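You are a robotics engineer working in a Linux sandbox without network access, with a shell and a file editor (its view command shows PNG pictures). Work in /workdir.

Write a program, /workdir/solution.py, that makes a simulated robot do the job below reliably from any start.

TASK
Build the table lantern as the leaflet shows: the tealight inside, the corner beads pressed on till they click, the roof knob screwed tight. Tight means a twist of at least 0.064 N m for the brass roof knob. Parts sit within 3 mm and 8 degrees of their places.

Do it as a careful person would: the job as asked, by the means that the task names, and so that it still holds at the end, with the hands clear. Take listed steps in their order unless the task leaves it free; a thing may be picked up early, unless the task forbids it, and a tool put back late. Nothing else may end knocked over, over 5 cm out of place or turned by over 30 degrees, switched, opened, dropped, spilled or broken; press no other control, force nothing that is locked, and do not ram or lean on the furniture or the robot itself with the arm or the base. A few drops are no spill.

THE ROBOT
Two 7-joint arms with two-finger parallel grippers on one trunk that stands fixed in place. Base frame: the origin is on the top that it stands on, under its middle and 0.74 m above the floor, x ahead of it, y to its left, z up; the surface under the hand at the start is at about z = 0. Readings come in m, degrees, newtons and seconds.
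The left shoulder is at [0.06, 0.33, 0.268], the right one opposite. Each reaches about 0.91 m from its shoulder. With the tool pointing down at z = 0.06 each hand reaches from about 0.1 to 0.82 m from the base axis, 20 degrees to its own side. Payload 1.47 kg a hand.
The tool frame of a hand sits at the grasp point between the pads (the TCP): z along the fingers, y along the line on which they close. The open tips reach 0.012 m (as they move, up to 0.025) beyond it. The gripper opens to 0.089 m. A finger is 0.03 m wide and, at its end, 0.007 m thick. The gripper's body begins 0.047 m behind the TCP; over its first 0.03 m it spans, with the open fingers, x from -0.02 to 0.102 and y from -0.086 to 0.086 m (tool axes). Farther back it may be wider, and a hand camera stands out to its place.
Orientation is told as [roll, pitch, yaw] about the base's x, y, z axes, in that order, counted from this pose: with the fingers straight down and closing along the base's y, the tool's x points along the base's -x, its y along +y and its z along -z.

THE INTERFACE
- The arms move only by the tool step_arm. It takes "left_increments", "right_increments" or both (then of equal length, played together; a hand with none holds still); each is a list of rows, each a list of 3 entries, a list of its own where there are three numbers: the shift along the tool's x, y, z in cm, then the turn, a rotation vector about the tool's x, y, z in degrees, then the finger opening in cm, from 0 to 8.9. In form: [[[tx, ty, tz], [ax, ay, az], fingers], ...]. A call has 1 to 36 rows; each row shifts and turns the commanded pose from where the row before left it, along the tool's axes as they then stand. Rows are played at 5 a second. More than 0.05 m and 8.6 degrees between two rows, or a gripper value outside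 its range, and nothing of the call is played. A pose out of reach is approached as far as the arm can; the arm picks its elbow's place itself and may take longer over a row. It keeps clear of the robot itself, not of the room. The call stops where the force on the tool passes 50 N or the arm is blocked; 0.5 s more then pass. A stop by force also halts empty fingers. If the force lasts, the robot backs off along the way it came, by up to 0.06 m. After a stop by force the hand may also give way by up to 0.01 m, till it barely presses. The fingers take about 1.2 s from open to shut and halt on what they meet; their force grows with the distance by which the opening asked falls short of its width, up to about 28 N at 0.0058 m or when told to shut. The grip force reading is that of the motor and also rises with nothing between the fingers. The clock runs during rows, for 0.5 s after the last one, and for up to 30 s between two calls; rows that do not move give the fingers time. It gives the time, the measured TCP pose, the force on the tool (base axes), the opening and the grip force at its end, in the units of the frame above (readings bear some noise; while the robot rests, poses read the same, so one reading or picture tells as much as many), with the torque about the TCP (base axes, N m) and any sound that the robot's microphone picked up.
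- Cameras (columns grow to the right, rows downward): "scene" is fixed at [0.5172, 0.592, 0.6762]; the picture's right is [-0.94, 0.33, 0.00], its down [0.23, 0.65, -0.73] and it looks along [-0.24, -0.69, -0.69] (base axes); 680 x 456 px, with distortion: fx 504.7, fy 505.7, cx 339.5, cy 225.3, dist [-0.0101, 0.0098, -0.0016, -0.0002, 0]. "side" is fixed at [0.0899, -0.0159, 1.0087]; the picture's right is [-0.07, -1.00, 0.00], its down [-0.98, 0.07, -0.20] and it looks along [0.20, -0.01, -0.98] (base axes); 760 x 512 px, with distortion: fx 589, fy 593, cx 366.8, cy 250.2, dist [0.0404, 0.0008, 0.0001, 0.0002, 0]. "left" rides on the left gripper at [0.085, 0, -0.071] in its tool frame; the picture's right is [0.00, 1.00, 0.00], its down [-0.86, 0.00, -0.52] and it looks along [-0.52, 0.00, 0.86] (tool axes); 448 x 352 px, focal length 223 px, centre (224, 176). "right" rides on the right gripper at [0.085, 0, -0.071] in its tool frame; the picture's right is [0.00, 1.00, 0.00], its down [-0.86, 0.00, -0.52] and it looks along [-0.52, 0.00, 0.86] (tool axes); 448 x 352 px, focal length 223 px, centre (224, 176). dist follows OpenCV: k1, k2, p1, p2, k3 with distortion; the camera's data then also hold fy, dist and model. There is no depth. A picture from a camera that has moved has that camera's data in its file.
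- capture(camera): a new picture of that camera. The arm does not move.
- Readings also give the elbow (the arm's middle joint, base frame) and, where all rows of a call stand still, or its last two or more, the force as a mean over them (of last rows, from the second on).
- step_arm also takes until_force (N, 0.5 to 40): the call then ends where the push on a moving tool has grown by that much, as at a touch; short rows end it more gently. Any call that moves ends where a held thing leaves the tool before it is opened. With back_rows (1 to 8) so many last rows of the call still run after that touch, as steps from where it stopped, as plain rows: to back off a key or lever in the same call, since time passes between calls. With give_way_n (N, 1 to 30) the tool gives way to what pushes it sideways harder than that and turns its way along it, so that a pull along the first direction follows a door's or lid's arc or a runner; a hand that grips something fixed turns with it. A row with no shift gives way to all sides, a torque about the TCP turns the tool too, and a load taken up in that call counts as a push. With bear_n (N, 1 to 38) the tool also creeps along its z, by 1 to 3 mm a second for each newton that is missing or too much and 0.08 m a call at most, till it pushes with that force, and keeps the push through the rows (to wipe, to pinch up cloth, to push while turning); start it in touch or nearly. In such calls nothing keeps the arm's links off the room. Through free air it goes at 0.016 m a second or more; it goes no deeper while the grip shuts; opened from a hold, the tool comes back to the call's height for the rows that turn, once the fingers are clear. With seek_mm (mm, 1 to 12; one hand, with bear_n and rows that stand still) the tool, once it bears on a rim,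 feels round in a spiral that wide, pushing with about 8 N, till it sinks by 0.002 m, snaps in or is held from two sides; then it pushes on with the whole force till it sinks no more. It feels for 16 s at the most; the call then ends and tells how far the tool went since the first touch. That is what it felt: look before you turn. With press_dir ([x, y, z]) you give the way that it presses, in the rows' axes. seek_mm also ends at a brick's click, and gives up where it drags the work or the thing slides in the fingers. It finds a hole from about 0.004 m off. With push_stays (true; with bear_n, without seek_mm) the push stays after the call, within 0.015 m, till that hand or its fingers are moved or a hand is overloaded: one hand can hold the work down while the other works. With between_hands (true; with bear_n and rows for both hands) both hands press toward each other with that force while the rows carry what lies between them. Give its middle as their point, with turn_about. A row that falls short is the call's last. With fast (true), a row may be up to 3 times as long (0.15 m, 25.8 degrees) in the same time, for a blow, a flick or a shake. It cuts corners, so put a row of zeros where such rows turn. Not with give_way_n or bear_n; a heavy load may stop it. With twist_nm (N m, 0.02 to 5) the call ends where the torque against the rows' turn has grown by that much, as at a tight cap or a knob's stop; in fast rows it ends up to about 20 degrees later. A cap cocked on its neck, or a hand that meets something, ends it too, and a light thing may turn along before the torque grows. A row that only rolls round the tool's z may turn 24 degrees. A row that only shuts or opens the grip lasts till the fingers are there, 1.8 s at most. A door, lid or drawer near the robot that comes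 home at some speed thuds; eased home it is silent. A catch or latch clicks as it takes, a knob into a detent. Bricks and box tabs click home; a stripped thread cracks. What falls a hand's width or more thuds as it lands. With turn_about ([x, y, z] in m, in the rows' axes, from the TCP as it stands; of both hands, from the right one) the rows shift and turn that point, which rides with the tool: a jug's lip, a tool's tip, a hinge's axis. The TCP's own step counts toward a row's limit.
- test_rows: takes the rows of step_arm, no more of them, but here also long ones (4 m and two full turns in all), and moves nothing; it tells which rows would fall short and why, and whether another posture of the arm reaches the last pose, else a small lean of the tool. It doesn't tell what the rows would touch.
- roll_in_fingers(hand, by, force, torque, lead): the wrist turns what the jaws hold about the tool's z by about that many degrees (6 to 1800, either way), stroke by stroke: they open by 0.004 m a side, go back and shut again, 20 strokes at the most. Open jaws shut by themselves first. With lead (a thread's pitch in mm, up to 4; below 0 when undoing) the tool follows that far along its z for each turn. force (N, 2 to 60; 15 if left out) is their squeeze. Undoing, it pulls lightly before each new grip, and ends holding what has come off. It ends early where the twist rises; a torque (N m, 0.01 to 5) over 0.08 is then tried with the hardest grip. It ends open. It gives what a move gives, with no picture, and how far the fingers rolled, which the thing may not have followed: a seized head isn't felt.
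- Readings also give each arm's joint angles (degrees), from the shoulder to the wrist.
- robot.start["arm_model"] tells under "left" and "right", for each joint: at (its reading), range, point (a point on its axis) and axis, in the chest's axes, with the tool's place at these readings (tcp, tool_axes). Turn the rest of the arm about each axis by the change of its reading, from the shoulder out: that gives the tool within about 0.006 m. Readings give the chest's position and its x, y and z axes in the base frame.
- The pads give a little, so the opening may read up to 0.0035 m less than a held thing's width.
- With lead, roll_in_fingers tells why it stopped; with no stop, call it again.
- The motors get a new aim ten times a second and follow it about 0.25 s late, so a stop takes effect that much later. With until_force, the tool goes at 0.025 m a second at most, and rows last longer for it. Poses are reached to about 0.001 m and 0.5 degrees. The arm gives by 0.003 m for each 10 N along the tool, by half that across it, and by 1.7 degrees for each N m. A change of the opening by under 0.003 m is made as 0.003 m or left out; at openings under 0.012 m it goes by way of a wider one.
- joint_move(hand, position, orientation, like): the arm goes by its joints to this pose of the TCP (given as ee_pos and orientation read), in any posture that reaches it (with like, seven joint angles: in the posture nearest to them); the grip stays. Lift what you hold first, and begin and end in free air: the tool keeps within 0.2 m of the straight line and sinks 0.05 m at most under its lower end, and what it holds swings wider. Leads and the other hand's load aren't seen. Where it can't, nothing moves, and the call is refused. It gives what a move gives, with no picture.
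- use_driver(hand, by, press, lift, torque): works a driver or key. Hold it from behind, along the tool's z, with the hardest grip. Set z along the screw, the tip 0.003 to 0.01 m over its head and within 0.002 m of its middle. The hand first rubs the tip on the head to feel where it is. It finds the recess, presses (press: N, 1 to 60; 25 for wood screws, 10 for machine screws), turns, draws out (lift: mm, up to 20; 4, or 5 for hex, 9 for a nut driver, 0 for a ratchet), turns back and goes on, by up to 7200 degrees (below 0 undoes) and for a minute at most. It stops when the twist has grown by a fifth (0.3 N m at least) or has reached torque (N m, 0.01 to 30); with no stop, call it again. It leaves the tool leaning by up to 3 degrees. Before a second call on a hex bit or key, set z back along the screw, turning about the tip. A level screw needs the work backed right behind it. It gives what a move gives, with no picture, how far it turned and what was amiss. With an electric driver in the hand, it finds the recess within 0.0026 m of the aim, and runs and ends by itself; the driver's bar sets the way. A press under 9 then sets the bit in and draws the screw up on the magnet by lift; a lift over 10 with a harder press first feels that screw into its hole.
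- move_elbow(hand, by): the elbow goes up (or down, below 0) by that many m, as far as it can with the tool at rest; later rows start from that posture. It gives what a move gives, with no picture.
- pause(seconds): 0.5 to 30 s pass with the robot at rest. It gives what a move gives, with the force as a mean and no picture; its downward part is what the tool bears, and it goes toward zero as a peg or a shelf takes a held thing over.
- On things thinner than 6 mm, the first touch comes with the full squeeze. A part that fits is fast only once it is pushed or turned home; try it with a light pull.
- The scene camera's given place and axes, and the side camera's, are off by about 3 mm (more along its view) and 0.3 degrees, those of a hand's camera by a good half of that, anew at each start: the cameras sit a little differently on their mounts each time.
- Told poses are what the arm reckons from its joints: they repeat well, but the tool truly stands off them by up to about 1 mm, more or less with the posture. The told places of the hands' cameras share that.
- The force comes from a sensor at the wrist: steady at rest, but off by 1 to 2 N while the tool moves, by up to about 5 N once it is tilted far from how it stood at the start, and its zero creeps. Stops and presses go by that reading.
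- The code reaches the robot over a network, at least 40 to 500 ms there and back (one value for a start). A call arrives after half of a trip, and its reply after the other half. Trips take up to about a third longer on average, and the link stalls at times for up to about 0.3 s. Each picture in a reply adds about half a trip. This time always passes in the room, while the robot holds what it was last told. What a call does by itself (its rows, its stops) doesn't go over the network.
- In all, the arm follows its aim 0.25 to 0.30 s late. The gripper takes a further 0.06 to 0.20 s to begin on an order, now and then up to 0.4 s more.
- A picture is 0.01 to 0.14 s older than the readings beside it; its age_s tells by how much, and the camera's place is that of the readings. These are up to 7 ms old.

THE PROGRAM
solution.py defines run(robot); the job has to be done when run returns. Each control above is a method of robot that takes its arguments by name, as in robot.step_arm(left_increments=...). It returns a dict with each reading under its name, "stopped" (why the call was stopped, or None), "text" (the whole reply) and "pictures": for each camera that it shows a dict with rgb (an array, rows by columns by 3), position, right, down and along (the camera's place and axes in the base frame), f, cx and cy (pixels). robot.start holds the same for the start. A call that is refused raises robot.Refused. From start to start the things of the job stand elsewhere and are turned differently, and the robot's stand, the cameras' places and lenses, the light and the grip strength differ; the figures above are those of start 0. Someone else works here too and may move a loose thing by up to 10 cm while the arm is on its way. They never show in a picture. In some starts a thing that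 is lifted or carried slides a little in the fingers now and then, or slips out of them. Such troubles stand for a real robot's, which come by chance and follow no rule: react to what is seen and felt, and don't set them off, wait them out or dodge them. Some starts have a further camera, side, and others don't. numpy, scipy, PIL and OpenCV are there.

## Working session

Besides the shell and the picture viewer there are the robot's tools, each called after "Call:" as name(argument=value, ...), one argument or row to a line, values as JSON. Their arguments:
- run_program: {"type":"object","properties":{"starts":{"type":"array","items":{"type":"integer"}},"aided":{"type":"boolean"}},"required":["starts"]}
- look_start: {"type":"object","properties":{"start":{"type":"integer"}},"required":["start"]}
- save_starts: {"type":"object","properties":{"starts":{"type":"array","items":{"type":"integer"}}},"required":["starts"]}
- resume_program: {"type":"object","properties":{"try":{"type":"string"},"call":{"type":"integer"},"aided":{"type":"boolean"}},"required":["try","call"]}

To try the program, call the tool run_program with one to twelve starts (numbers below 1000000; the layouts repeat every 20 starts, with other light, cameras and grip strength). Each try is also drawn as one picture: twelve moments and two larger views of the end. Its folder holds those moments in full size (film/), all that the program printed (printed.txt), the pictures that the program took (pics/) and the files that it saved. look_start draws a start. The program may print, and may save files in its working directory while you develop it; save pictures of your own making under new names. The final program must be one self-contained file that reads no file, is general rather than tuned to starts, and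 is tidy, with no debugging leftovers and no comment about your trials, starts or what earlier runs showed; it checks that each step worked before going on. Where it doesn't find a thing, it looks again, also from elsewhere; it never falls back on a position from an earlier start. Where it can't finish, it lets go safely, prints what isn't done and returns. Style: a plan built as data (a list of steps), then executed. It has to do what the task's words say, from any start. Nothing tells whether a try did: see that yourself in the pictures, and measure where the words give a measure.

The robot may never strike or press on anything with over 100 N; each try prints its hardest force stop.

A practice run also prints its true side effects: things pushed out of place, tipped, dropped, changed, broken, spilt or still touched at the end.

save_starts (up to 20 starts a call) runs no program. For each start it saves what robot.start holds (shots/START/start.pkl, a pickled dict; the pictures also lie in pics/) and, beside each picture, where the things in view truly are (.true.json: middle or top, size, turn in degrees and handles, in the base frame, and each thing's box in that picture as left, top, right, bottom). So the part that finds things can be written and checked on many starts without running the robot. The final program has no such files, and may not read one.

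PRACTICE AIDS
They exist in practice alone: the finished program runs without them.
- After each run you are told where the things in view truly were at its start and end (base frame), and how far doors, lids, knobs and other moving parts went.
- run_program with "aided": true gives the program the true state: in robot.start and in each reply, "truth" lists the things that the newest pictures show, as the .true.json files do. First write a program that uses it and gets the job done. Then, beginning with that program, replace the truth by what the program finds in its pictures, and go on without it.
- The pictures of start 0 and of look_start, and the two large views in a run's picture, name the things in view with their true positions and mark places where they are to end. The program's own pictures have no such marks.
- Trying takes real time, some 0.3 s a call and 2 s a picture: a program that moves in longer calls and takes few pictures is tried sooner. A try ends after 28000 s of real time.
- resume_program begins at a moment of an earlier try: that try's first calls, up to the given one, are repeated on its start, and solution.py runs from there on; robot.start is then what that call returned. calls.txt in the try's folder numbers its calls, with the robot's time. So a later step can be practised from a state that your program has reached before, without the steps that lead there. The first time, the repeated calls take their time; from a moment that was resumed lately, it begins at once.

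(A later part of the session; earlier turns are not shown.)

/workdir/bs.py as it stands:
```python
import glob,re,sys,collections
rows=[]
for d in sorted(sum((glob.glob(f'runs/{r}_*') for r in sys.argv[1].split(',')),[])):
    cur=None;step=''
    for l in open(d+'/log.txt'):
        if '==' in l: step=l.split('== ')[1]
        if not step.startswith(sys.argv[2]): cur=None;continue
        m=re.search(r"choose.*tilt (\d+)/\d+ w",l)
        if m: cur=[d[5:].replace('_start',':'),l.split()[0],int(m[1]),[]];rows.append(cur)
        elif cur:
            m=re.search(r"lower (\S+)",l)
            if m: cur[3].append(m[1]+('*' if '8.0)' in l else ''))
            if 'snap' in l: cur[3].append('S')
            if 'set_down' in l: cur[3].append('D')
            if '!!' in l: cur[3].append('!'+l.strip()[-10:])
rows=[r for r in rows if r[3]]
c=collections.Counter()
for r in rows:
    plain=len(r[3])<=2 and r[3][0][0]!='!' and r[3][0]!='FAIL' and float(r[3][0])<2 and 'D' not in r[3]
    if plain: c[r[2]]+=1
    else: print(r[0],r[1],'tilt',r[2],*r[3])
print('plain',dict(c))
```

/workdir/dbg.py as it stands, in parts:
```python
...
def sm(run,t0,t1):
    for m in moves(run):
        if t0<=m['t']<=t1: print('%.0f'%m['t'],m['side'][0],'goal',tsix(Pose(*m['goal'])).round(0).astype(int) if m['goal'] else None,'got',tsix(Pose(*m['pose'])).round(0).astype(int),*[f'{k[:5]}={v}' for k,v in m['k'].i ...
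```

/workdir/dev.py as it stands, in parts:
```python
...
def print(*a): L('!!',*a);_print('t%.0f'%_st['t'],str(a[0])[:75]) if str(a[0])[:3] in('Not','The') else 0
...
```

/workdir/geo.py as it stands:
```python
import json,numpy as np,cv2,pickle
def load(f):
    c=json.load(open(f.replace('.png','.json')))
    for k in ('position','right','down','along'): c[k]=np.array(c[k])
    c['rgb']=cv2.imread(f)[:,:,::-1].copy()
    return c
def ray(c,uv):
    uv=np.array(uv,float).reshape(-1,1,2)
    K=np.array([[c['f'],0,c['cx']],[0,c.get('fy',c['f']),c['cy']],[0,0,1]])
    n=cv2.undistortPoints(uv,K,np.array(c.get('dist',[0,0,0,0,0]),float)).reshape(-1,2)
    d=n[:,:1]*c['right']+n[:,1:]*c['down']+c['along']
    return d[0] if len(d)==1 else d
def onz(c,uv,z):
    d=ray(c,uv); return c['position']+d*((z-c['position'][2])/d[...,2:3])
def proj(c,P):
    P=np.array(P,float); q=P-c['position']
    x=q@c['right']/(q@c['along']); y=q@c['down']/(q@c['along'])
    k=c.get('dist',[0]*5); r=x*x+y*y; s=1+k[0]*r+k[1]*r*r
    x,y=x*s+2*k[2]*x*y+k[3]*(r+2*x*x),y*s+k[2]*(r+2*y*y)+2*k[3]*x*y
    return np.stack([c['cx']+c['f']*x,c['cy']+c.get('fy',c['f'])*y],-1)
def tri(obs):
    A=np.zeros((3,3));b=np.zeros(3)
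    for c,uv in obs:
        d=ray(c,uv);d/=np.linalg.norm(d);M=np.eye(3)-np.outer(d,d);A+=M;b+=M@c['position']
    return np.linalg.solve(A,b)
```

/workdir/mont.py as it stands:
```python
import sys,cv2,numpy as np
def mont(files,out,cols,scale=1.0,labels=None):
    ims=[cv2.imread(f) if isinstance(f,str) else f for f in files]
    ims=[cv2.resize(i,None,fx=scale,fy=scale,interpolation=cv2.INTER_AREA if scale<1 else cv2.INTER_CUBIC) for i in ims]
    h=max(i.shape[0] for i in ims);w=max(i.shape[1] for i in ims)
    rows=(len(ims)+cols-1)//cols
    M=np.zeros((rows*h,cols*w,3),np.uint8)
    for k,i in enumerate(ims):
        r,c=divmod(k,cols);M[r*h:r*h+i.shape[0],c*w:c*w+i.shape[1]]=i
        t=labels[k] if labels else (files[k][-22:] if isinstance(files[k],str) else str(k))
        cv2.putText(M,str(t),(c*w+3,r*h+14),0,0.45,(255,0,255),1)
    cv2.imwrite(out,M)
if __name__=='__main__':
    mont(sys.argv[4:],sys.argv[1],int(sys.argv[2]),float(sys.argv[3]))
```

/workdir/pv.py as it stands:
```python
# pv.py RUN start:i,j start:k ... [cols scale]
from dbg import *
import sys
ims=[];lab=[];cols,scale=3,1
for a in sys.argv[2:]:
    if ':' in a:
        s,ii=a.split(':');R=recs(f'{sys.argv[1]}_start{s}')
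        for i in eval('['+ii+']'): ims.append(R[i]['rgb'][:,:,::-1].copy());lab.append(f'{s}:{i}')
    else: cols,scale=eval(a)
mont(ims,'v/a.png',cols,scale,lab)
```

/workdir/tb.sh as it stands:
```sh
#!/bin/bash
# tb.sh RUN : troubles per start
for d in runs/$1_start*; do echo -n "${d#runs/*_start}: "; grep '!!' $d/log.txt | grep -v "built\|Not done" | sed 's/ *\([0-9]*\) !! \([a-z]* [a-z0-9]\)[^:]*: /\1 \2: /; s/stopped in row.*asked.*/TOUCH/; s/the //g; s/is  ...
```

Call:
run_program(
  starts=[168,172,155,161,85,118,141,173,174,175,176,177],
)

```text
start 168: the program ran to its end; ended at 1321 s after 574 calls; force stops 0; side effects: none; picture: runs/051_start168/film.png
truly, at the start (base frame, m): lantern base middle [0.386, -0.193, 0.066], turned 91.0 degrees; brass tealight dish middle [0.219, -0.165, 0.007], turned -31.0 degrees; tealight middle [0.348, -0.441, 0.009], turned -6.0 degrees; grooved post middle [0.474, 0.099, 0.062], turned 88.0 degrees; grooved post middle [0.472, 0.045, 0.062], turned 178.0 degrees; grooved post middle [0.471, -0.009, 0.062], turned 88.0 degrees; grooved post middle [0.469, -0.063, 0.062], turned 178.0 degrees; red window panel middle [0.494, -0.357, 0.052], turned -90.0 degrees; yellow window panel middle [0.414, -0.473, 0.052], turned -90.0 degrees; green window panel middle [0.494, -0.473, 0.052], turned -90.0 degrees; blue window panel middle [0.414, -0.357, 0.052], turned -90.0 degrees; square frame middle [0.261, -0.012, 0.019], turned -89.0 degrees; copper roof middle [0.161, -0.486, 0.029], turned -77.0 degrees; white corner bead middle [0.261, -0.354, 0.008], turned -65.0 degrees; white corner bead middle [0.489, -0.201, 0.008], turned -74.0 degrees; white corner bead middle [0.376, 0.052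, 0.008], turned 148.0 degrees
truly, at the end (base frame, m): lantern base middle [0.352, -0.192, 0.066], turned 88.0 degrees; brass tealight dish middle [0.352, -0.192, 0.021], turned -99.0 degrees; tealight middle [0.352, -0.193, 0.026], turned 52.0 degrees; grooved post middle [0.405, -0.144, 0.064], turned 178.0 degrees; grooved post middle [0.304, -0.14, 0.064], turned -92.0 degrees; grooved post middle [0.3, -0.24, 0.064], turned -2.0 degrees; grooved post middle [0.401, -0.244, 0.064], turned 88.0 degrees; red window panel middle [0.302, -0.19, 0.066], turned -93.0 degrees; yellow window panel middle [0.35, -0.243, 0.066], turned -2.0 degrees; green window panel middle [0.402, -0.194, 0.066], turned -92.0 degrees; blue window panel middle [0.354, -0.142, 0.066], turned -2.0 degrees; square frame middle [0.352, -0.192, 0.119], turned -93.0 degrees; copper roof middle [0.352, -0.192, 0.145], turned -4.0 degrees; white corner bead middle [0.305, -0.14, 0.131], turned -25.0 degrees; white corner bead middle [0.4, -0.244, 0.131], turned -76.0 degrees; white corner bead middle [0.404, -0.144, 0.131], turned 111.0 degrees
t1321 The lantern is built.

start 172: the program ran to its end; ended at 1308 s after 611 calls; force stops 0; side effects: none; picture: runs/051_start172/film.png
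truly, at the start (base frame, m): lantern base middle [0.218, 0.018, 0.066], turned -149.0 degrees; brass tealight dish middle [-0.009, -0.184, 0.007], turned 161.0 degrees; tealight middle [0.049, -0.103, 0.009], turned 165.0 degrees; grooved post middle [0.332, 0.318, 0.062], turned 92.0 degrees; grooved post middle [0.334, 0.264, 0.062], turned -178.0 degrees; grooved post middle [0.337, 0.21, 0.062], turned 92.0 degrees; grooved post middle [0.339, 0.156, 0.062], turned -178.0 degrees; red window panel middle [0.396, -0.185, 0.052], turned -88.0 degrees; yellow window panel middle [0.32, -0.304, 0.052], turned -88.0 degrees; green window panel middle [0.4, -0.301, 0.052], turned -88.0 degrees; blue window panel middle [0.316, -0.188, 0.052], turned -88.0 degrees; square frame middle [0.217, 0.21, 0.019], turned -90.0 degrees; copper roof middle [0.223, -0.364, 0.029], turned 178.0 degrees; white corner bead middle [0.125, 0.158, 0.008], turned 134.0 degrees; white corner bead middle [0.391, 0.018, 0.008], turned -75.0 degrees; white corner bead middle [0.387, -0.028, 0.008], turned -124.0 degrees
truly, at the end (base frame, m): lantern base middle [0.22, 0.019, 0.066], turned -152.0 degrees; brass tealight dish middle [0.22, 0.019, 0.021], turned 41.0 degrees; tealight middle [0.22, 0.018, 0.026], turned 133.0 degrees; grooved post middle [0.288, -0.001, 0.064], turned 118.0 degrees; grooved post middle [0.2, -0.049, 0.064], turned 29.0 degrees; grooved post middle [0.152, 0.04, 0.064], turned -61.0 degrees; grooved post middle [0.24, 0.087, 0.064], turned -151.0 degrees; red window panel middle [0.176, -0.005, 0.066], turned 118.0 degrees; yellow window panel middle [0.244, -0.024, 0.066], turned -152.0 degrees; green window panel middle [0.264, 0.043, 0.066],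 turned -61.0 degrees; blue window panel middle [0.196, 0.063, 0.066], turned -152.0 degrees; square frame middle [0.22, 0.019, 0.119], turned -152.0 degrees; copper roof middle [0.22, 0.02, 0.145], turned -153.0 degrees; white corner bead middle [0.288, -0.001, 0.131], turned -178.0 degrees; white corner bead middle [0.24, 0.087, 0.131], turned -107.0 degrees; white corner bead middle [0.152, 0.039, 0.131], turned -161.0 degrees
t1308 The lantern is built.

start 155: the program ran to its end; ended at 1252 s after 630 calls; force stops 0; side effects: none; picture: runs/051_start155/film.png
truly, at the start (base frame, m): lantern base middle [0.337, -0.031, 0.066], turned -95.0 degrees; brass tealight dish middle [0.214, -0.08, 0.007], turned -120.0 degrees; tealight middle [0.27, -0.192, 0.009], turned -52.0 degrees; grooved post middle [0.434, 0.247, 0.062], turned 105.0 degrees; grooved post middle [0.448, 0.195, 0.062], turned -165.0 degrees; grooved post middle [0.463, 0.143, 0.062], turned 105.0 degrees; grooved post middle [0.477, 0.091, 0.062], turned -165.0 degrees; red window panel middle [0.48, -0.183, 0.052], turned -89.0 degrees; yellow window panel middle [0.403, -0.301, 0.052], turned -89.0 degrees; green window panel middle [0.482, -0.299, 0.052], turned -89.0 degrees; blue window panel middle [0.4, -0.185, 0.052], turned -89.0 degrees; square frame middle [0.317, 0.16, 0.019], turned -90.0 degrees; copper roof middle [0.259, -0.293, 0.029], turned 174.0 degrees; white corner bead middle [0.188, 0.162, 0.008], turned 132.0 degrees; white corner bead middle [0.439, -0.053, 0.008], turned -169.0 degrees; white corner bead middle [0.158, -0.207, 0.008], turned -98.0 degrees
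truly, at the end (base frame, m): lantern base middle [0.343, -0.03, 0.066], turned -96.0 degrees; brass tealight dish middle [0.343, -0.03, 0.021], turned -96.0 degrees; tealight middle [0.343, -0.029, 0.026], turned -28.0 degrees; grooved post middle [0.288, -0.075, 0.064], turned -7.0 degrees; grooved post middle [0.298, 0.025, 0.064], turned -96.0 degrees; grooved post middle [0.398, 0.014, 0.064], turned 174.0 degrees; grooved post middle [0.388, -0.085, 0.064], turned 84.0 degrees; red window panel middle [0.293, -0.025, 0.066], turned 84.0 degrees; yellow window panel middle [0.338, -0.08, 0.066], turned 174.0 degrees; green window panel middle [0.392, -0.036, 0.066], turned -96.0 degrees; blue window panel middle [0.348, 0.02, 0.066], turned -6.0 degrees; square frame middle [0.342, -0.03, 0.119], turned -96.0 degrees; copper roof middle [0.343, -0.03, 0.145], turned 173.0 degrees; white corner bead middle [0.397, 0.014, 0.131], turned 165.0 degrees; white corner bead middle [0.387, -0.085, 0.131], turned -117.0 degrees; white corner bead middle [0.298, 0.025, 0.131], turned -74.0 degrees
t1252 The lantern is built.

start 161: the program ran to its end; ended at 1088 s after 512 calls; force stops 0; side effects: none; picture: runs/051_start161/film.png
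truly, at the start (base frame, m): lantern base middle [0.331, 0.036, 0.066], turned -100.0 degrees; brass tealight dish middle [0.316, -0.155, 0.007], turned 72.0 degrees; tealight middle [0.089, -0.012, 0.009], turned 70.0 degrees; grooved post middle [0.474, 0.263, 0.062], turned 89.0 degrees; grooved post middle [0.474, 0.209, 0.062], turned 179.0 degrees; grooved post middle [0.473, 0.155, 0.062], turned 89.0 degrees; grooved post middle [0.473, 0.101, 0.062], turned 179.0 degrees; red window panel middle [0.494, -0.157, 0.052], turned -90.0 degrees; yellow window panel middle [0.414, -0.273, 0.052], turned -90.0 degrees; green window panel middle [0.494, -0.273, 0.052], turned -90.0 degrees; blue window panel middle [0.414, -0.157, 0.052], turned -90.0 degrees; square frame middle [0.296, 0.237, 0.019], turned -83.0 degrees; copper roof middle [0.255, -0.255, 0.029], turned 9.0 degrees; white corner bead middle [0.403, 0.203, 0.008], turned 38.0 degrees; white corner bead middle [0.272, -0.073, 0.008], turned -171.0 degrees; white corner bead middle [0.346, -0.097, 0.008], turned 172.0 degrees
truly, at the end (base frame, m): lantern base middle [0.334, 0.036, 0.066], turned -101.0 degrees; brass tealight dish middle [0.334, 0.035, 0.021], turned 93.0 degrees; tealight middle [0.334, 0.036, 0.026], turned 58.0 degrees; grooved post middle [0.393, 0.075, 0.064], turned 169.0 degrees; grooved post middle [0.295, 0.095, 0.064], turned -102.0 degrees; grooved post middle [0.275, -0.004, 0.064], turned -11.0 degrees; grooved post middle [0.373, -0.024, 0.064], turned 78.0 degrees; red window panel middle [0.284, 0.045, 0.066], turned -101.0 degrees; yellow window panel middle [0.324, -0.013, 0.066], turned -11.0 degrees; green window panel middle [0.383, 0.026, 0.066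], turned -101.0 degrees; blue window panel middle [0.343, 0.085, 0.066], turned -11.0 degrees; square frame middle [0.334, 0.036, 0.119], turned -102.0 degrees; copper roof middle [0.334, 0.036, 0.145], turned 78.0 degrees; white corner bead middle [0.392, 0.075, 0.131], turned 26.0 degrees; white corner bead middle [0.275, -0.004, 0.131], turned -124.0 degrees; white corner bead middle [0.294, 0.094, 0.131], turned -137.0 degrees
t1088 The lantern is built.

start 85: the program ran to its end; ended at 1270 s after 572 calls; force stops 0; side effects: none; picture: runs/051_start85/film.png
truly, at the start (base frame, m): lantern base middle [0.359, 0.003, 0.066], turned -77.0 degrees; brass tealight dish middle [0.184, -0.058, 0.007], turned 141.0 degrees; tealight middle [0.481, 0.035, 0.009], turned -103.0 degrees; grooved post middle [0.463, 0.299, 0.062], turned 94.0 degrees; grooved post middle [0.467, 0.245, 0.062], turned -176.0 degrees; grooved post middle [0.471, 0.191, 0.062], turned 94.0 degrees; grooved post middle [0.474, 0.137, 0.062], turned -176.0 degrees; red window panel middle [0.474, -0.182, 0.052], turned -86.0 degrees; yellow window panel middle [0.403, -0.303, 0.052], turned -86.0 degrees; green window panel middle [0.483, -0.297, 0.052], turned -86.0 degrees; blue window panel middle [0.394, -0.188, 0.052], turned -86.0 degrees; square frame middle [0.33, 0.223, 0.019], turned -77.0 degrees; copper roof middle [0.221, -0.333, 0.029], turned -120.0 degrees; white corner bead middle [0.308, 0.34, 0.008], turned 159.0 degrees; white corner bead middle [0.496, -0.032, 0.008], turned -86.0 degrees; white corner bead middle [0.173, 0.186, 0.008], turned -51.0 degrees
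truly, at the end (base frame, m): lantern base middle [0.366, 0.002, 0.066], turned -75.0 degrees; brass tealight dish middle [0.366, 0.002, 0.021], turned 124.0 degrees; tealight middle [0.366, 0.002, 0.026], turned -150.0 degrees; grooved post middle [0.427, -0.034, 0.064], turned 104.0 degrees; grooved post middle [0.33, -0.059, 0.064], turned 13.0 degrees; grooved post middle [0.305, 0.038, 0.064], turned -75.0 degrees; grooved post middle [0.402, 0.063, 0.064], turned -165.0 degrees; red window panel middle [0.318, -0.01, 0.066], turned -75.0 degrees; yellow window panel middle [0.379, -0.046, 0.066], turned -165.0 degrees; green window panel middle [0.415, 0.015, 0.066], turned -76.0 degrees; blue window panel middle [0.353, 0.051, 0.066], turned 14.0 degrees; square frame middle [0.366, 0.002, 0.119], turned -75.0 degrees; copper roof middle [0.366, 0.002, 0.145], turned -76.0 degrees; white corner bead middle [0.305, 0.038, 0.131], turned 115.0 degrees; white corner bead middle [0.427, -0.034, 0.131], turned -115.0 degrees; white corner bead middle [0.33, -0.059, 0.131], turned -51.0 degrees
t1270 The lantern is built.

start 118: the program ran to its end; ended at 1054 s after 495 calls; force stops 0; side effects: none; picture: runs/051_start118/film.png
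truly, at the start (base frame, m): lantern base middle [0.269, 0.016, 0.066], turned 93.0 degrees; brass tealight dish middle [0.099, -0.048, 0.007], turned -36.0 degrees; tealight middle [0.263, -0.169, 0.009], turned -148.0 degrees; grooved post middle [0.475, 0.32, 0.062], turned 78.0 degrees; grooved post middle [0.464, 0.267, 0.062], turned 168.0 degrees; grooved post middle [0.453, 0.214, 0.062], turned 78.0 degrees; grooved post middle [0.442, 0.161, 0.062], turned 168.0 degrees; red window panel middle [0.465, -0.173, 0.052], turned -85.0 degrees; yellow window panel middle [0.395, -0.296, 0.052], turned -85.0 degrees; green window panel middle [0.475, -0.289, 0.052], turned -85.0 degrees; blue window panel middle [0.385, -0.18, 0.052], turned -85.0 degrees; square frame middle [0.293, 0.205, 0.019], turned -78.0 degrees; copper roof middle [0.279, -0.336, 0.029], turned 35.0 degrees; white corner bead middle [0.474, 0.057, 0.008], turned 148.0 degrees; white corner bead middle [0.244, -0.101, 0.008], turned -172.0 degrees; white corner bead middle [0.598, -0.259, 0.008], turned 20.0 degrees
truly, at the end (base frame, m): lantern base middle [0.272, 0.012, 0.066], turned 93.0 degrees; brass tealight dish middle [0.272, 0.011, 0.021], turned -34.0 degrees; tealight middle [0.271, 0.012, 0.026], turned 154.0 degrees; grooved post middle [0.319, 0.064, 0.064], turned -177.0 degrees; grooved post middle [0.22, 0.06, 0.064], turned -87.0 degrees; grooved post middle [0.324, -0.036, 0.064], turned 92.0 degrees; grooved post middle [0.224, -0.041, 0.064], turned 3.0 degrees; red window panel middle [0.222, 0.009, 0.066], turned -87.0 degrees; yellow window panel middle [0.274, -0.038, 0.066], turned 3.0 degrees; green window panel middle [0.322, 0.014, 0.066], turned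 -87.0 degrees; blue window panel middle [0.27, 0.062, 0.066], turned 3.0 degrees; square frame middle [0.272, 0.012, 0.119], turned -88.0 degrees; copper roof middle [0.272, 0.012, 0.145], turned 92.0 degrees; white corner bead middle [0.32, 0.064, 0.131], turned 150.0 degrees; white corner bead middle [0.324, -0.036, 0.131], turned -127.0 degrees; white corner bead middle [0.22, 0.059, 0.131], turned 69.0 degrees
t1054 The lantern is built.

start 141: the program ran to its end; ended at 1167 s after 555 calls; force stops 0; side effects: none; picture: runs/051_start141/film.png
truly, at the start (base frame, m): lantern base middle [0.331, 0.036, 0.066], turned -100.0 degrees; brass tealight dish middle [0.316, -0.155, 0.007], turned 72.0 degrees; tealight middle [0.089, -0.012, 0.009], turned 70.0 degrees; grooved post middle [0.474, 0.263, 0.062], turned 89.0 degrees; grooved post middle [0.474, 0.209, 0.062], turned 179.0 degrees; grooved post middle [0.473, 0.155, 0.062], turned 89.0 degrees; grooved post middle [0.473, 0.101, 0.062], turned 179.0 degrees; red window panel middle [0.494, -0.157, 0.052], turned -90.0 degrees; yellow window panel middle [0.414, -0.273, 0.052], turned -90.0 degrees; green window panel middle [0.494, -0.273, 0.052], turned -90.0 degrees; blue window panel middle [0.414, -0.157, 0.052], turned -90.0 degrees; square frame middle [0.296, 0.237, 0.019], turned -83.0 degrees; copper roof middle [0.255, -0.255, 0.029], turned 9.0 degrees; white corner bead middle [0.403, 0.203, 0.008], turned 38.0 degrees; white corner bead middle [0.272, -0.073, 0.008], turned -171.0 degrees; white corner bead middle [0.346, -0.097, 0.008], turned 172.0 degrees
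truly, at the end (base frame, m): lantern base middle [0.334, 0.034, 0.066], turned -103.0 degrees; brass tealight dish middle [0.335, 0.034, 0.021], turned 92.0 degrees; tealight middle [0.335, 0.034, 0.026], turned 57.0 degrees; grooved post middle [0.394, 0.072, 0.064], turned 167.0 degrees; grooved post middle [0.296, 0.094, 0.064], turned -102.0 degrees; grooved post middle [0.274, -0.003, 0.064], turned -14.0 degrees; grooved post middle [0.372, -0.026, 0.064], turned 78.0 degrees; red window panel middle [0.286, 0.046, 0.066], turned -103.0 degrees; yellow window panel middle [0.324, -0.015, 0.066], turned -13.0 degrees; green window panel middle [0.383, 0.023, 0.066], turned -103.0 degrees; blue window panel middle [0.345, 0.083, 0.066], turned -13.0 degrees; square frame middle [0.334, 0.034, 0.119], turned -103.0 degrees; copper roof middle [0.334, 0.034, 0.145], turned 76.0 degrees; white corner bead middle [0.372, -0.025, 0.131], turned 8.0 degrees; white corner bead middle [0.394, 0.072, 0.131], turned -125.0 degrees; white corner bead middle [0.297, 0.094, 0.131], turned -140.0 degrees
t1167 The lantern is built.

start 173: the program ran to its end; ended at 1131 s after 532 calls; force stops 0; side effects: none; picture: runs/051_start173/film.png
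truly, at the start (base frame, m): lantern base middle [0.301, -0.034, 0.066], turned -93.0 degrees; brass tealight dish middle [0.012, -0.094, 0.007], turned -77.0 degrees; tealight middle [0.164, -0.167, 0.009], turned -133.0 degrees; grooved post middle [0.431, 0.261, 0.062], turned 79.0 degrees; grooved post middle [0.42, 0.208, 0.062], turned 169.0 degrees; grooved post middle [0.41, 0.155, 0.062], turned 79.0 degrees; grooved post middle [0.399, 0.102, 0.062], turned 169.0 degrees; red window panel middle [0.445, -0.207, 0.052], turned -90.0 degrees; yellow window panel middle [0.365, -0.323, 0.052], turned -90.0 degrees; green window panel middle [0.444, -0.323, 0.052], turned -90.0 degrees; blue window panel middle [0.365, -0.207, 0.052], turned -90.0 degrees; square frame middle [0.193, 0.165, 0.019], turned -104.0 degrees; copper roof middle [0.188, -0.336, 0.029], turned -179.0 degrees; white corner bead middle [0.405, -0.082, 0.008], turned 45.0 degrees; white corner bead middle [0.274, -0.202, 0.008], turned -33.0 degrees; white corner bead middle [0.409, -0.021, 0.008], turned 112.0 degrees
truly, at the end (base frame, m): lantern base middle [0.248, 0.0, 0.066], turned -94.0 degrees; brass tealight dish middle [0.247, 0.0, 0.021], turned -140.0 degrees; tealight middle [0.247, 0.0, 0.026], turned -137.0 degrees; grooved post middle [0.294, -0.054, 0.064], turned 86.0 degrees; grooved post middle [0.194, -0.046, 0.064], turned -5.0 degrees; grooved post middle [0.202, 0.054, 0.064], turned -94.0 degrees; grooved post middle [0.301, 0.046, 0.064], turned 176.0 degrees; red window panel middle [0.198, 0.004, 0.066], turned -94.0 degrees; yellow window panel middle [0.244, -0.05, 0.066], turned -4.0 degrees; green window panel middle [0.298, -0.004, 0.066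], turned -94.0 degrees; blue window panel middle [0.251, 0.05, 0.066], turned -4.0 degrees; square frame middle [0.248, 0.0, 0.119], turned -94.0 degrees; copper roof middle [0.248, 0.0, 0.145], turned -95.0 degrees; white corner bead middle [0.294, -0.053, 0.131], turned 41.0 degrees; white corner bead middle [0.301, 0.046, 0.131], turned -7.0 degrees; white corner bead middle [0.194, -0.046, 0.131], turned 139.0 degrees
t1131 The lantern is built.

start 174: the program ran to its end; ended at 1125 s after 519 calls; force stops 0; side effects: none; picture: runs/051_start174/film.png
truly, at the start (base frame, m): lantern base middle [0.322, 0.018, 0.066], turned 169.0 degrees; brass tealight dish middle [0.347, -0.249, 0.007], turned 179.0 degrees; tealight middle [0.558, -0.257, 0.009], turned -3.0 degrees; grooved post middle [0.495, 0.226, 0.062], turned 90.0 degrees; grooved post middle [0.494, 0.172, 0.062], turned 180.0 degrees; grooved post middle [0.494, 0.118, 0.062], turned 90.0 degrees; grooved post middle [0.494, 0.064, 0.062], turned 180.0 degrees; red window panel middle [0.494, -0.157, 0.052], turned -90.0 degrees; yellow window panel middle [0.414, -0.273, 0.052], turned -90.0 degrees; green window panel middle [0.494, -0.273, 0.052], turned -90.0 degrees; blue window panel middle [0.414, -0.157, 0.052], turned -90.0 degrees; square frame middle [0.359, 0.253, 0.019], turned -114.0 degrees; copper roof middle [0.205, -0.353, 0.029], turned 165.0 degrees; white corner bead middle [0.325, -0.138, 0.008], turned 8.0 degrees; white corner bead middle [0.362, -0.168, 0.008], turned 37.0 degrees; white corner bead middle [0.484, -0.041, 0.008], turned 126.0 degrees
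truly, at the end (base frame, m): lantern base middle [0.319, 0.02, 0.066], turned 167.0 degrees; brass tealight dish middle [0.319, 0.021, 0.021], turned -163.0 degrees; tealight middle [0.318, 0.021, 0.026], turned 75.0 degrees; grooved post middle [0.281, 0.08, 0.064], turned -103.0 degrees; grooved post middle [0.258, -0.018, 0.064], turned -13.0 degrees; grooved post middle [0.356, -0.04, 0.064], turned 76.0 degrees; grooved post middle [0.378, 0.058, 0.064], turned 167.0 degrees; red window panel middle [0.27, 0.031, 0.066], turned -103.0 degrees; yellow window panel middle [0.307, -0.028, 0.066], turned -12.0 degrees; green window panel middle [0.367, 0.009, 0.066], turned -103.0 degrees; blue window panel middle [0.33, 0.069, 0.066], turned -13.0 degrees; square frame middle [0.319, 0.02, 0.119], turned -103.0 degrees; copper roof middle [0.319, 0.02, 0.145], turned 166.0 degrees; white corner bead middle [0.378, 0.058, 0.131], turned 26.0 degrees; white corner bead middle [0.281, 0.08, 0.131], turned 54.0 degrees; white corner bead middle [0.259, -0.018, 0.131], turned 113.0 degrees
t1125 The lantern is built.

start 175: the program ran to its end; ended at 1403 s after 639 calls; force stops 0; side effects: none; picture: runs/051_start175/film.png
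truly, at the start (base frame, m): lantern base middle [0.337, -0.031, 0.066], turned -95.0 degrees; brass tealight dish middle [0.214, -0.08, 0.007], turned -120.0 degrees; tealight middle [0.27, -0.192, 0.009], turned -52.0 degrees; grooved post middle [0.434, 0.247, 0.062], turned 105.0 degrees; grooved post middle [0.448, 0.195, 0.062], turned -165.0 degrees; grooved post middle [0.463, 0.143, 0.062], turned 105.0 degrees; grooved post middle [0.477, 0.091, 0.062], turned -165.0 degrees; red window panel middle [0.48, -0.183, 0.052], turned -89.0 degrees; yellow window panel middle [0.403, -0.301, 0.052], turned -89.0 degrees; green window panel middle [0.482, -0.299, 0.052], turned -89.0 degrees; blue window panel middle [0.4, -0.185, 0.052], turned -89.0 degrees; square frame middle [0.317, 0.16, 0.019], turned -90.0 degrees; copper roof middle [0.259, -0.293, 0.029], turned 174.0 degrees; white corner bead middle [0.188, 0.162, 0.008], turned 132.0 degrees; white corner bead middle [0.439, -0.053, 0.008], turned -169.0 degrees; white corner bead middle [0.158, -0.207, 0.008], turned -98.0 degrees
truly, at the end (base frame, m): lantern base middle [0.339, -0.029, 0.066], turned -98.0 degrees; brass tealight dish middle [0.34, -0.03, 0.021], turned -97.0 degrees; tealight middle [0.34, -0.029, 0.026], turned -30.0 degrees; grooved post middle [0.283, -0.072, 0.064], turned -8.0 degrees; grooved post middle [0.297, 0.027, 0.064], turned -98.0 degrees; grooved post middle [0.396, 0.013, 0.064], turned 172.0 degrees; grooved post middle [0.382, -0.086, 0.064], turned 82.0 degrees; red window panel middle [0.29, -0.022, 0.066], turned 82.0 degrees; yellow window panel middle [0.333, -0.079, 0.066], turned 172.0 degrees; green window panel middle [0.389, -0.037, 0.066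], turned -98.0 degrees; blue window panel middle [0.347, 0.02, 0.066], turned -8.0 degrees; square frame middle [0.34, -0.029, 0.119], turned -98.0 degrees; copper roof middle [0.34, -0.029, 0.145], turned 171.0 degrees; white corner bead middle [0.396, 0.013, 0.131], turned 162.0 degrees; white corner bead middle [0.382, -0.086, 0.131], turned 61.0 degrees; white corner bead middle [0.297, 0.027, 0.131], turned -78.0 degrees
t1403 The lantern is built.

start 176: the program ran to its end; ended at 1191 s after 650 calls; force stops 0; side effects: lantern knob on the floor; picture: runs/051_start176/film.png
truly, at the start (base frame, m): lantern base middle [0.364, -0.286, 0.066], turned -87.0 degrees; brass tealight dish middle [0.275, -0.527, 0.007], turned 155.0 degrees; tealight middle [0.292, -0.434, 0.009], turned 33.0 degrees; grooved post middle [0.445, 0.015, 0.062], turned 108.0 degrees; grooved post middle [0.462, -0.036, 0.062], turned -162.0 degrees; grooved post middle [0.478, -0.087, 0.062], turned 108.0 degrees; grooved post middle [0.495, -0.139, 0.062], turned -162.0 degrees; red window panel middle [0.473, -0.507, 0.052], turned -91.0 degrees; yellow window panel middle [0.392, -0.622, 0.052], turned -91.0 degrees; green window panel middle [0.472, -0.623, 0.052], turned -91.0 degrees; blue window panel middle [0.393, -0.506, 0.052], turned -91.0 degrees; square frame middle [0.245, -0.09, 0.019], turned -88.0 degrees; copper roof middle [0.07, -0.521, 0.029], turned -47.0 degrees; white corner bead middle [0.366, -0.171, 0.008], turned -50.0 degrees; white corner bead middle [0.222, -0.418, 0.008], turned 132.0 degrees; white corner bead middle [0.258, -0.37, 0.008], turned 88.0 degrees
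truly, at the end (base frame, m): lantern base middle [0.371, -0.285, 0.066], turned -85.0 degrees; brass tealight dish middle [0.371, -0.284, 0.021], turned -169.0 degrees; tealight middle [0.371, -0.284, 0.026], turned 97.0 degrees; grooved post middle [0.325, -0.339, 0.064], turned 5.0 degrees; grooved post middle [0.317, -0.239, 0.064], turned -84.0 degrees; grooved post middle [0.416, -0.231, 0.064], turned -174.0 degrees; grooved post middle [0.425, -0.33, 0.064], turned 96.0 degrees; red window panel middle [0.321, -0.29, 0.066], turned -86.0 degrees; yellow window panel middle [0.375, -0.335, 0.066], turned 5.0 degrees; green window panel middle [0.42, -0.281, 0.066], turned -85.0 degrees; blue window panel middle [0.366, -0.235, 0.066], turned 5.0 degrees; square frame middle [0.371, -0.284, 0.119], turned -175.0 degrees; copper roof middle [0.371, -0.284, 0.145], turned 5.0 degrees; white corner bead middle [0.317, -0.239, 0.131], turned -76.0 degrees; white corner bead middle [0.416, -0.231, 0.131], turned 162.0 degrees; white corner bead middle [0.325, -0.339, 0.131], turned 91.0 degrees
t1175 Not done: knob screwed tight; hands clear

start 177: the program ran to its end; ended at 1247 s after 605 calls; force stops 0; side effects: none; picture: runs/051_start177/film.png
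truly, at the start (base frame, m): lantern base middle [0.338, 0.03, 0.066], turned 96.0 degrees; brass tealight dish middle [0.224, -0.222, 0.007], turned 160.0 degrees; tealight middle [0.17, 0.016, 0.009], turned -110.0 degrees; grooved post middle [0.471, 0.292, 0.062], turned 91.0 degrees; grooved post middle [0.471, 0.238, 0.062], turned -179.0 degrees; grooved post middle [0.472, 0.184, 0.062], turned 91.0 degrees; grooved post middle [0.472, 0.13, 0.062], turned -179.0 degrees; red window panel middle [0.494, -0.157, 0.052], turned -90.0 degrees; yellow window panel middle [0.414, -0.273, 0.052], turned -90.0 degrees; green window panel middle [0.494, -0.273, 0.052], turned -90.0 degrees; blue window panel middle [0.414, -0.157, 0.052], turned -90.0 degrees; square frame middle [0.266, 0.229, 0.019], turned -81.0 degrees; copper roof middle [0.242, -0.354, 0.029], turned 95.0 degrees; white corner bead middle [0.473, -0.014, 0.008], turned -39.0 degrees; white corner bead middle [0.375, 0.315, 0.008], turned 96.0 degrees; white corner bead middle [0.185, -0.041, 0.008], turned 167.0 degrees
truly, at the end (base frame, m): lantern base middle [0.338, 0.036, 0.066], turned 95.0 degrees; brass tealight dish middle [0.338, 0.036, 0.021], turned 167.0 degrees; tealight middle [0.338, 0.036, 0.026], turned -136.0 degrees; grooved post middle [0.384, 0.09, 0.064], turned -175.0 degrees; grooved post middle [0.284, 0.082, 0.064], turned -85.0 degrees; grooved post middle [0.293, -0.019, 0.064], turned 5.0 degrees; grooved post middle [0.392, -0.01, 0.064], turned 94.0 degrees; red window panel middle [0.288, 0.032, 0.066], turned 95.0 degrees; yellow window panel middle [0.343, -0.014, 0.066], turned 5.0 degrees; green window panel middle [0.388, 0.04, 0.066], turned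 -85.0 degrees; blue window panel middle [0.334, 0.086, 0.066], turned 5.0 degrees; square frame middle [0.339, 0.036, 0.119], turned -85.0 degrees; copper roof middle [0.339, 0.036, 0.145], turned 94.0 degrees; white corner bead middle [0.392, -0.01, 0.131], turned -34.0 degrees; white corner bead middle [0.293, -0.018, 0.131], turned 42.0 degrees; white corner bead middle [0.384, 0.09, 0.131], turned 142.0 degrees
t1247 The lantern is built.
```

```bash
cd /workdir; cp -r src src_051; ./tb.sh 051 | cut -c1-260; python bs.py 051 bead; grep -n "== knob" runs/051_start176/log.txt | head -2; awk '/== knob/{f=1} f' runs/051_start176/log.txt | cut -c1-200 | head -50
```

```text
118: 
141: 629 bead 1: bead gone;
155: 
161: 
168: 907 bead 4: bead is out of reach;
172: 1001 roof o: roof SLIP;
173: 83 calibrate t: base gone;
174: 
175: 
176: 894 knob s: knob SLIP;1175 knob s: knob is nowhere to be seen;
177: 536 yellow p: yellow panel SLIP;978 knob s: knob SLIP;
85: 187 tealight i: TOUCH;208 tealight i: tealight gone;
051:141 611 tilt 0 !ere it was
051:141 816 tilt 20 7.2 7.2 0.7
051:155 733 tilt 20 9.2 1.6 S
051:155 856 tilt 2 -0.8 D
051:155 957 tilt 0 6.0 0.9 S
051:161 779 tilt 20 6.9 7.5 0.2 S
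051:168 684 tilt 0 7.6 7.2 7.9 7.5 0.9 S
051:168 844 tilt 20 0.6 S !t of reach
051:172 730 tilt 0 2.0 S
051:172 901 tilt 15 10.1 10.9 0.3 S
051:173 845 tilt 0 2.0 S
051:175 953 tilt 25 0.5 D
051:177 808 tilt 0 7.3 1.7 S
051:177 867 tilt 0 2.5 S
051:85 930 tilt 20 6.5 6.6 -0.3 S
plain {0: 20, 20: 7, 10: 6, 30: 3}
278:  870 == knob screwed tight
  870 == knob screwed tight
  870     choose ('r', 'knob c[ 535.7 -651.4    8.8] lean 0 z[0. 0. 1.] y[-0.  1.  0.] ', 'tilt 0/0 w20') cpu 0.0
  881   look 84 r [ 536. -651.  128.] yaw 120 tilt 0 q7 9/26 elb 492 w 35.7
  881     part knob [-2.96  2.14  0.  ] share 0.61 (first 0.00) 
  887   look 85 r [ 532. -649.   27.] yaw 120 tilt 0 q7 4/26 elb 456 w 35.7
  887     part knob [ 0.96 -1.39  0.  ] share 0.79 (first 0.00) 
  894    text heard: thud | stopped in row 4 (right hand): the held thing left the tool; the commanded pose is now the measured one
  894 !! knob screwed tight: the knob has left the fingers
  898    text heard: thud, thud
  902   look 86 r [ 534. -650.  309.] yaw -154 tilt 0 q7 -67/-60 elb 524 w 88.8
  908   look 87 r [ 534. -650.  308.] yaw 86 tilt 0 q7 47/60 elb 514 w 88.8
  908     find knob [[309.0, 71.0, 0.0]]
  908     locate 2 knob c[308.7  72.9   9. ] lean 0 z[0. 0. 1.] y[0. 1. 0.]  share 0.64 (first 0.00) cpu 1.2
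  926   look 88 r [249.  64.  92.] yaw 8 tilt 0 q7 -125/-124 elb 554 w 88.8
  937   look 89 r [295. 132. 137.] yaw -76 tilt 0 q7 -45/-41 elb 536 w 88.8
  948   look 90 r [367.  87. 138.] yaw -167 tilt 0 q7 33/40 elb 536 w 88.8
  958   look 91 r [328.  16. 138.] yaw 108 tilt 0 q7 123/124 elb 560 w 88.8
  958     find knob [[305.0, -220.0, 0.0]]
  958     locate 4 None share 0.46 (first 0.00) cpu 1.9
  967   look 92 r [230. -20. 380.] yaw -120 tilt 0 q7 16/1 elb 546 w 88.8
  971   look 93 r [ 230. -250.  380.] yaw -120 tilt 0 q7 10/-34 elb 429 w 88.8
  974    LOW ELBOW right [  21.  -620.2  322.9]
  975    LOW ELBOW right [  20.9 -620.   324. ]
  975   look 94 r [ 230. -480.  380.] yaw -120 tilt 0 q7 -15/-101 elb 324 w 88.8
  976    LOW ELBOW right [  20.9 -620.   324. ]
  978    LOW ELBOW right [ -63.1 -599.   304. ]
  981     do move_elbow [ 140.6 -639.9  380.9] w 88.8
  990   look 95 l [230. 130. 380.] yaw 120 tilt 0 q7 -45/-10 elb 480 w 88.8
  994   look 96 l [ 230. -100.  380.] yaw 120 tilt 0 q7 -18/8 elb 518 w 88.8
  994     find knob []
  994     locate 5 None share 0.57 (first 0.00) cpu 2.5
 1002   look 97 l [400. 130. 380.] yaw 60 tilt 0 q7 -103/-89 elb 554 w 88.8
 1006   look 98 l [ 401. -100.  380.] yaw 60 tilt 0 q7 -55/-68 elb 520 w 88.8
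 1020   look 99 r [402. -20. 379.] yaw -60 tilt 0 q7 -79/-78 elb 563 w 88.8
 1024   look 100 r [ 399. -250.  379.] yaw -60 tilt 0 q7 -111/-107 elb 556 w 88.8
 1030   look 101 r [ 400. -480.  380.] yaw -60 tilt 0 q7 -140/-144 elb 561 w 88.8
 1030     find knob [[479.0, 292.0, 0.0]]
 1030     locate 5 knob c[479.  291.6   8.7] lean 0 z[0. 0. 1.] y[0. 1. 0.]  share 0.96 (first 0.32) cpu 2.5
 1051   look 102 l [438. 250. 147.] yaw 45 tilt 0 q7 -131/-123 elb 563 w 88.8
 1062   look 103 l [517. 245. 138.] yaw 130 tilt 0 q7 -33/-40 elb 552 w 88.8
 1073   look 104 l [525. 330. 138.] yaw -140 tilt 0 q7 46/40 elb 553 w 88.8
 1083   look 105 l [445. 341. 138.] yaw -55 tilt 0 q7 109/123 elb 558 w 88.8
 1083     find knob [[475.0, 340.0, 0.0]]
 1083     locate 4 None share 0.48 (first 0.00) cpu 2.0
 1094   look 106 l [321. 130. 379.] yaw 90 tilt 0 q7 -65/-53 elb 545 w 88.8
 1100   look 107 l [ 320. -101.  380.] yaw 90 tilt 0 q7 -26/-31 elb 552 w 88.8
 1115   look 108 r [319. -20. 380.] yaw -90 tilt 0 q7 -50/-40 elb 558 w 88.8
 1120   look 109 r [ 321. -250.  381.] yaw -90 tilt 0 q7 -83/-73 elb 526 w 88.8
 1126   look 110 r [ 320. -480.  380.] yaw -90 tilt 0 q7 -111/-120 elb 538 w 88.8
 1126     find knob [[411.0, 365.0, 0.0]]
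```

```bash
cd /workdir && python - <<'E'
from dbg import *
sm('051_start176',880,899)
print()
sm('051_start177',960,982)
E
python pv.py 051 176:84,85,86,87 2,1
```

```text
881 r goal [ 536 -651  127    0    0  120] got [ 536 -651  128    0    0  120] grip=36 until=6.0  F [1.0, -0.5, -0.3] w 36 q7 9
883 r goal [ 533 -649  127    0    0  120] got [ 534 -649  128    0    0  120]  F [1.5, -0.4, -0.4] w 36 q7 9
887 r goal [ 533 -649   27    0    0  120] got [ 532 -649   27    0    0  120] until=4.0  F [1.1, -0.4, -0.1] w 36 q7 4
889 r goal [ 534 -651   27    0    0  120] got [ 534 -651   27    0    0  120] until=4.0  F [1.2, -0.5, 0.0] w 36 q7 4
890 r goal None got [ 534 -651   27    0    0  120] grip=0.0  F [1.2, -0.4, -0.4] w 20 q7 4
892 r goal [ 534 -651   52    0    0  120] got [ 534 -651   52    0    0  120] until=20  F [1.2, -0.5, -0.5] w 20 q7 5
894 r goal [ 534 -651  223    0    0  120] got [ 534 -650  223    0    0  120] STOP F [0.8, -0.5, -0.4] w 0 q7 13
895 r goal None got [ 534 -650  222    0    0  120] grip=14.0  F [0.9, -0.6, -0.3] w 14 q7 13
898 r goal [ 534 -650  260    0    0  120] got [ 534 -650  260    0    0  120] until=25  F [1.0, -0.5, -0.5] w 14 q7 14
898 r goal [ 534 -650  260    0    0  120] got [ 534 -650  260    0    0  120]  F [0.9, -0.4, -0.6] w 14 q7 14

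960 r goal [ 339 -214  260    0    0  150] got [ 339 -214  260    0    0  150] grip=36  F [0.1, 0.6, -0.3] w 36 q7 51
966 r goal [ 339 -214  127    0    0  150] got [ 339 -215  127    0    0  150] grip=36 until=6.0  F [0.3, 0.2, 0.1] w 36 q7 52
968 r goal [ 338 -214  127    0    0  150] got [ 339 -215  128    0    0  150]  F [0.5, 0.1, 0.1] w 36 q7 52
973 r goal [ 338 -214   27    0    0  150] got [ 338 -214   27    0    0  150] until=4.0  F [0.3, 0.2, 0.2] w 36 q7 52
975 r goal None got [ 338 -214   27    0    0  150] grip=0.0  F [0.0, 0.4, 0.3] w 20 q7 52
977 r goal [ 338 -214   52    0    0  150] got [ 338 -214   52    0    0  150] until=20  F [0.1, 0.4, -0.4] w 20 q7 52
978 r goal [ 338 -214  223    0    0  150] got [ 338 -214  220    0    0  150] STOP F [0.0, 0.0, -0.3] w 0 q7 52
980 r goal None got [ 338 -214  220    0    0  150] grip=14.0  F [0.2, 0.1, -0.1] w 14 q7 52
982 r goal [ 338 -214  260    0    0  150] got [ 337 -214  260    0    0  150] until=25  F [0.0, 0.2, -0.2] w 14 q7 52
```

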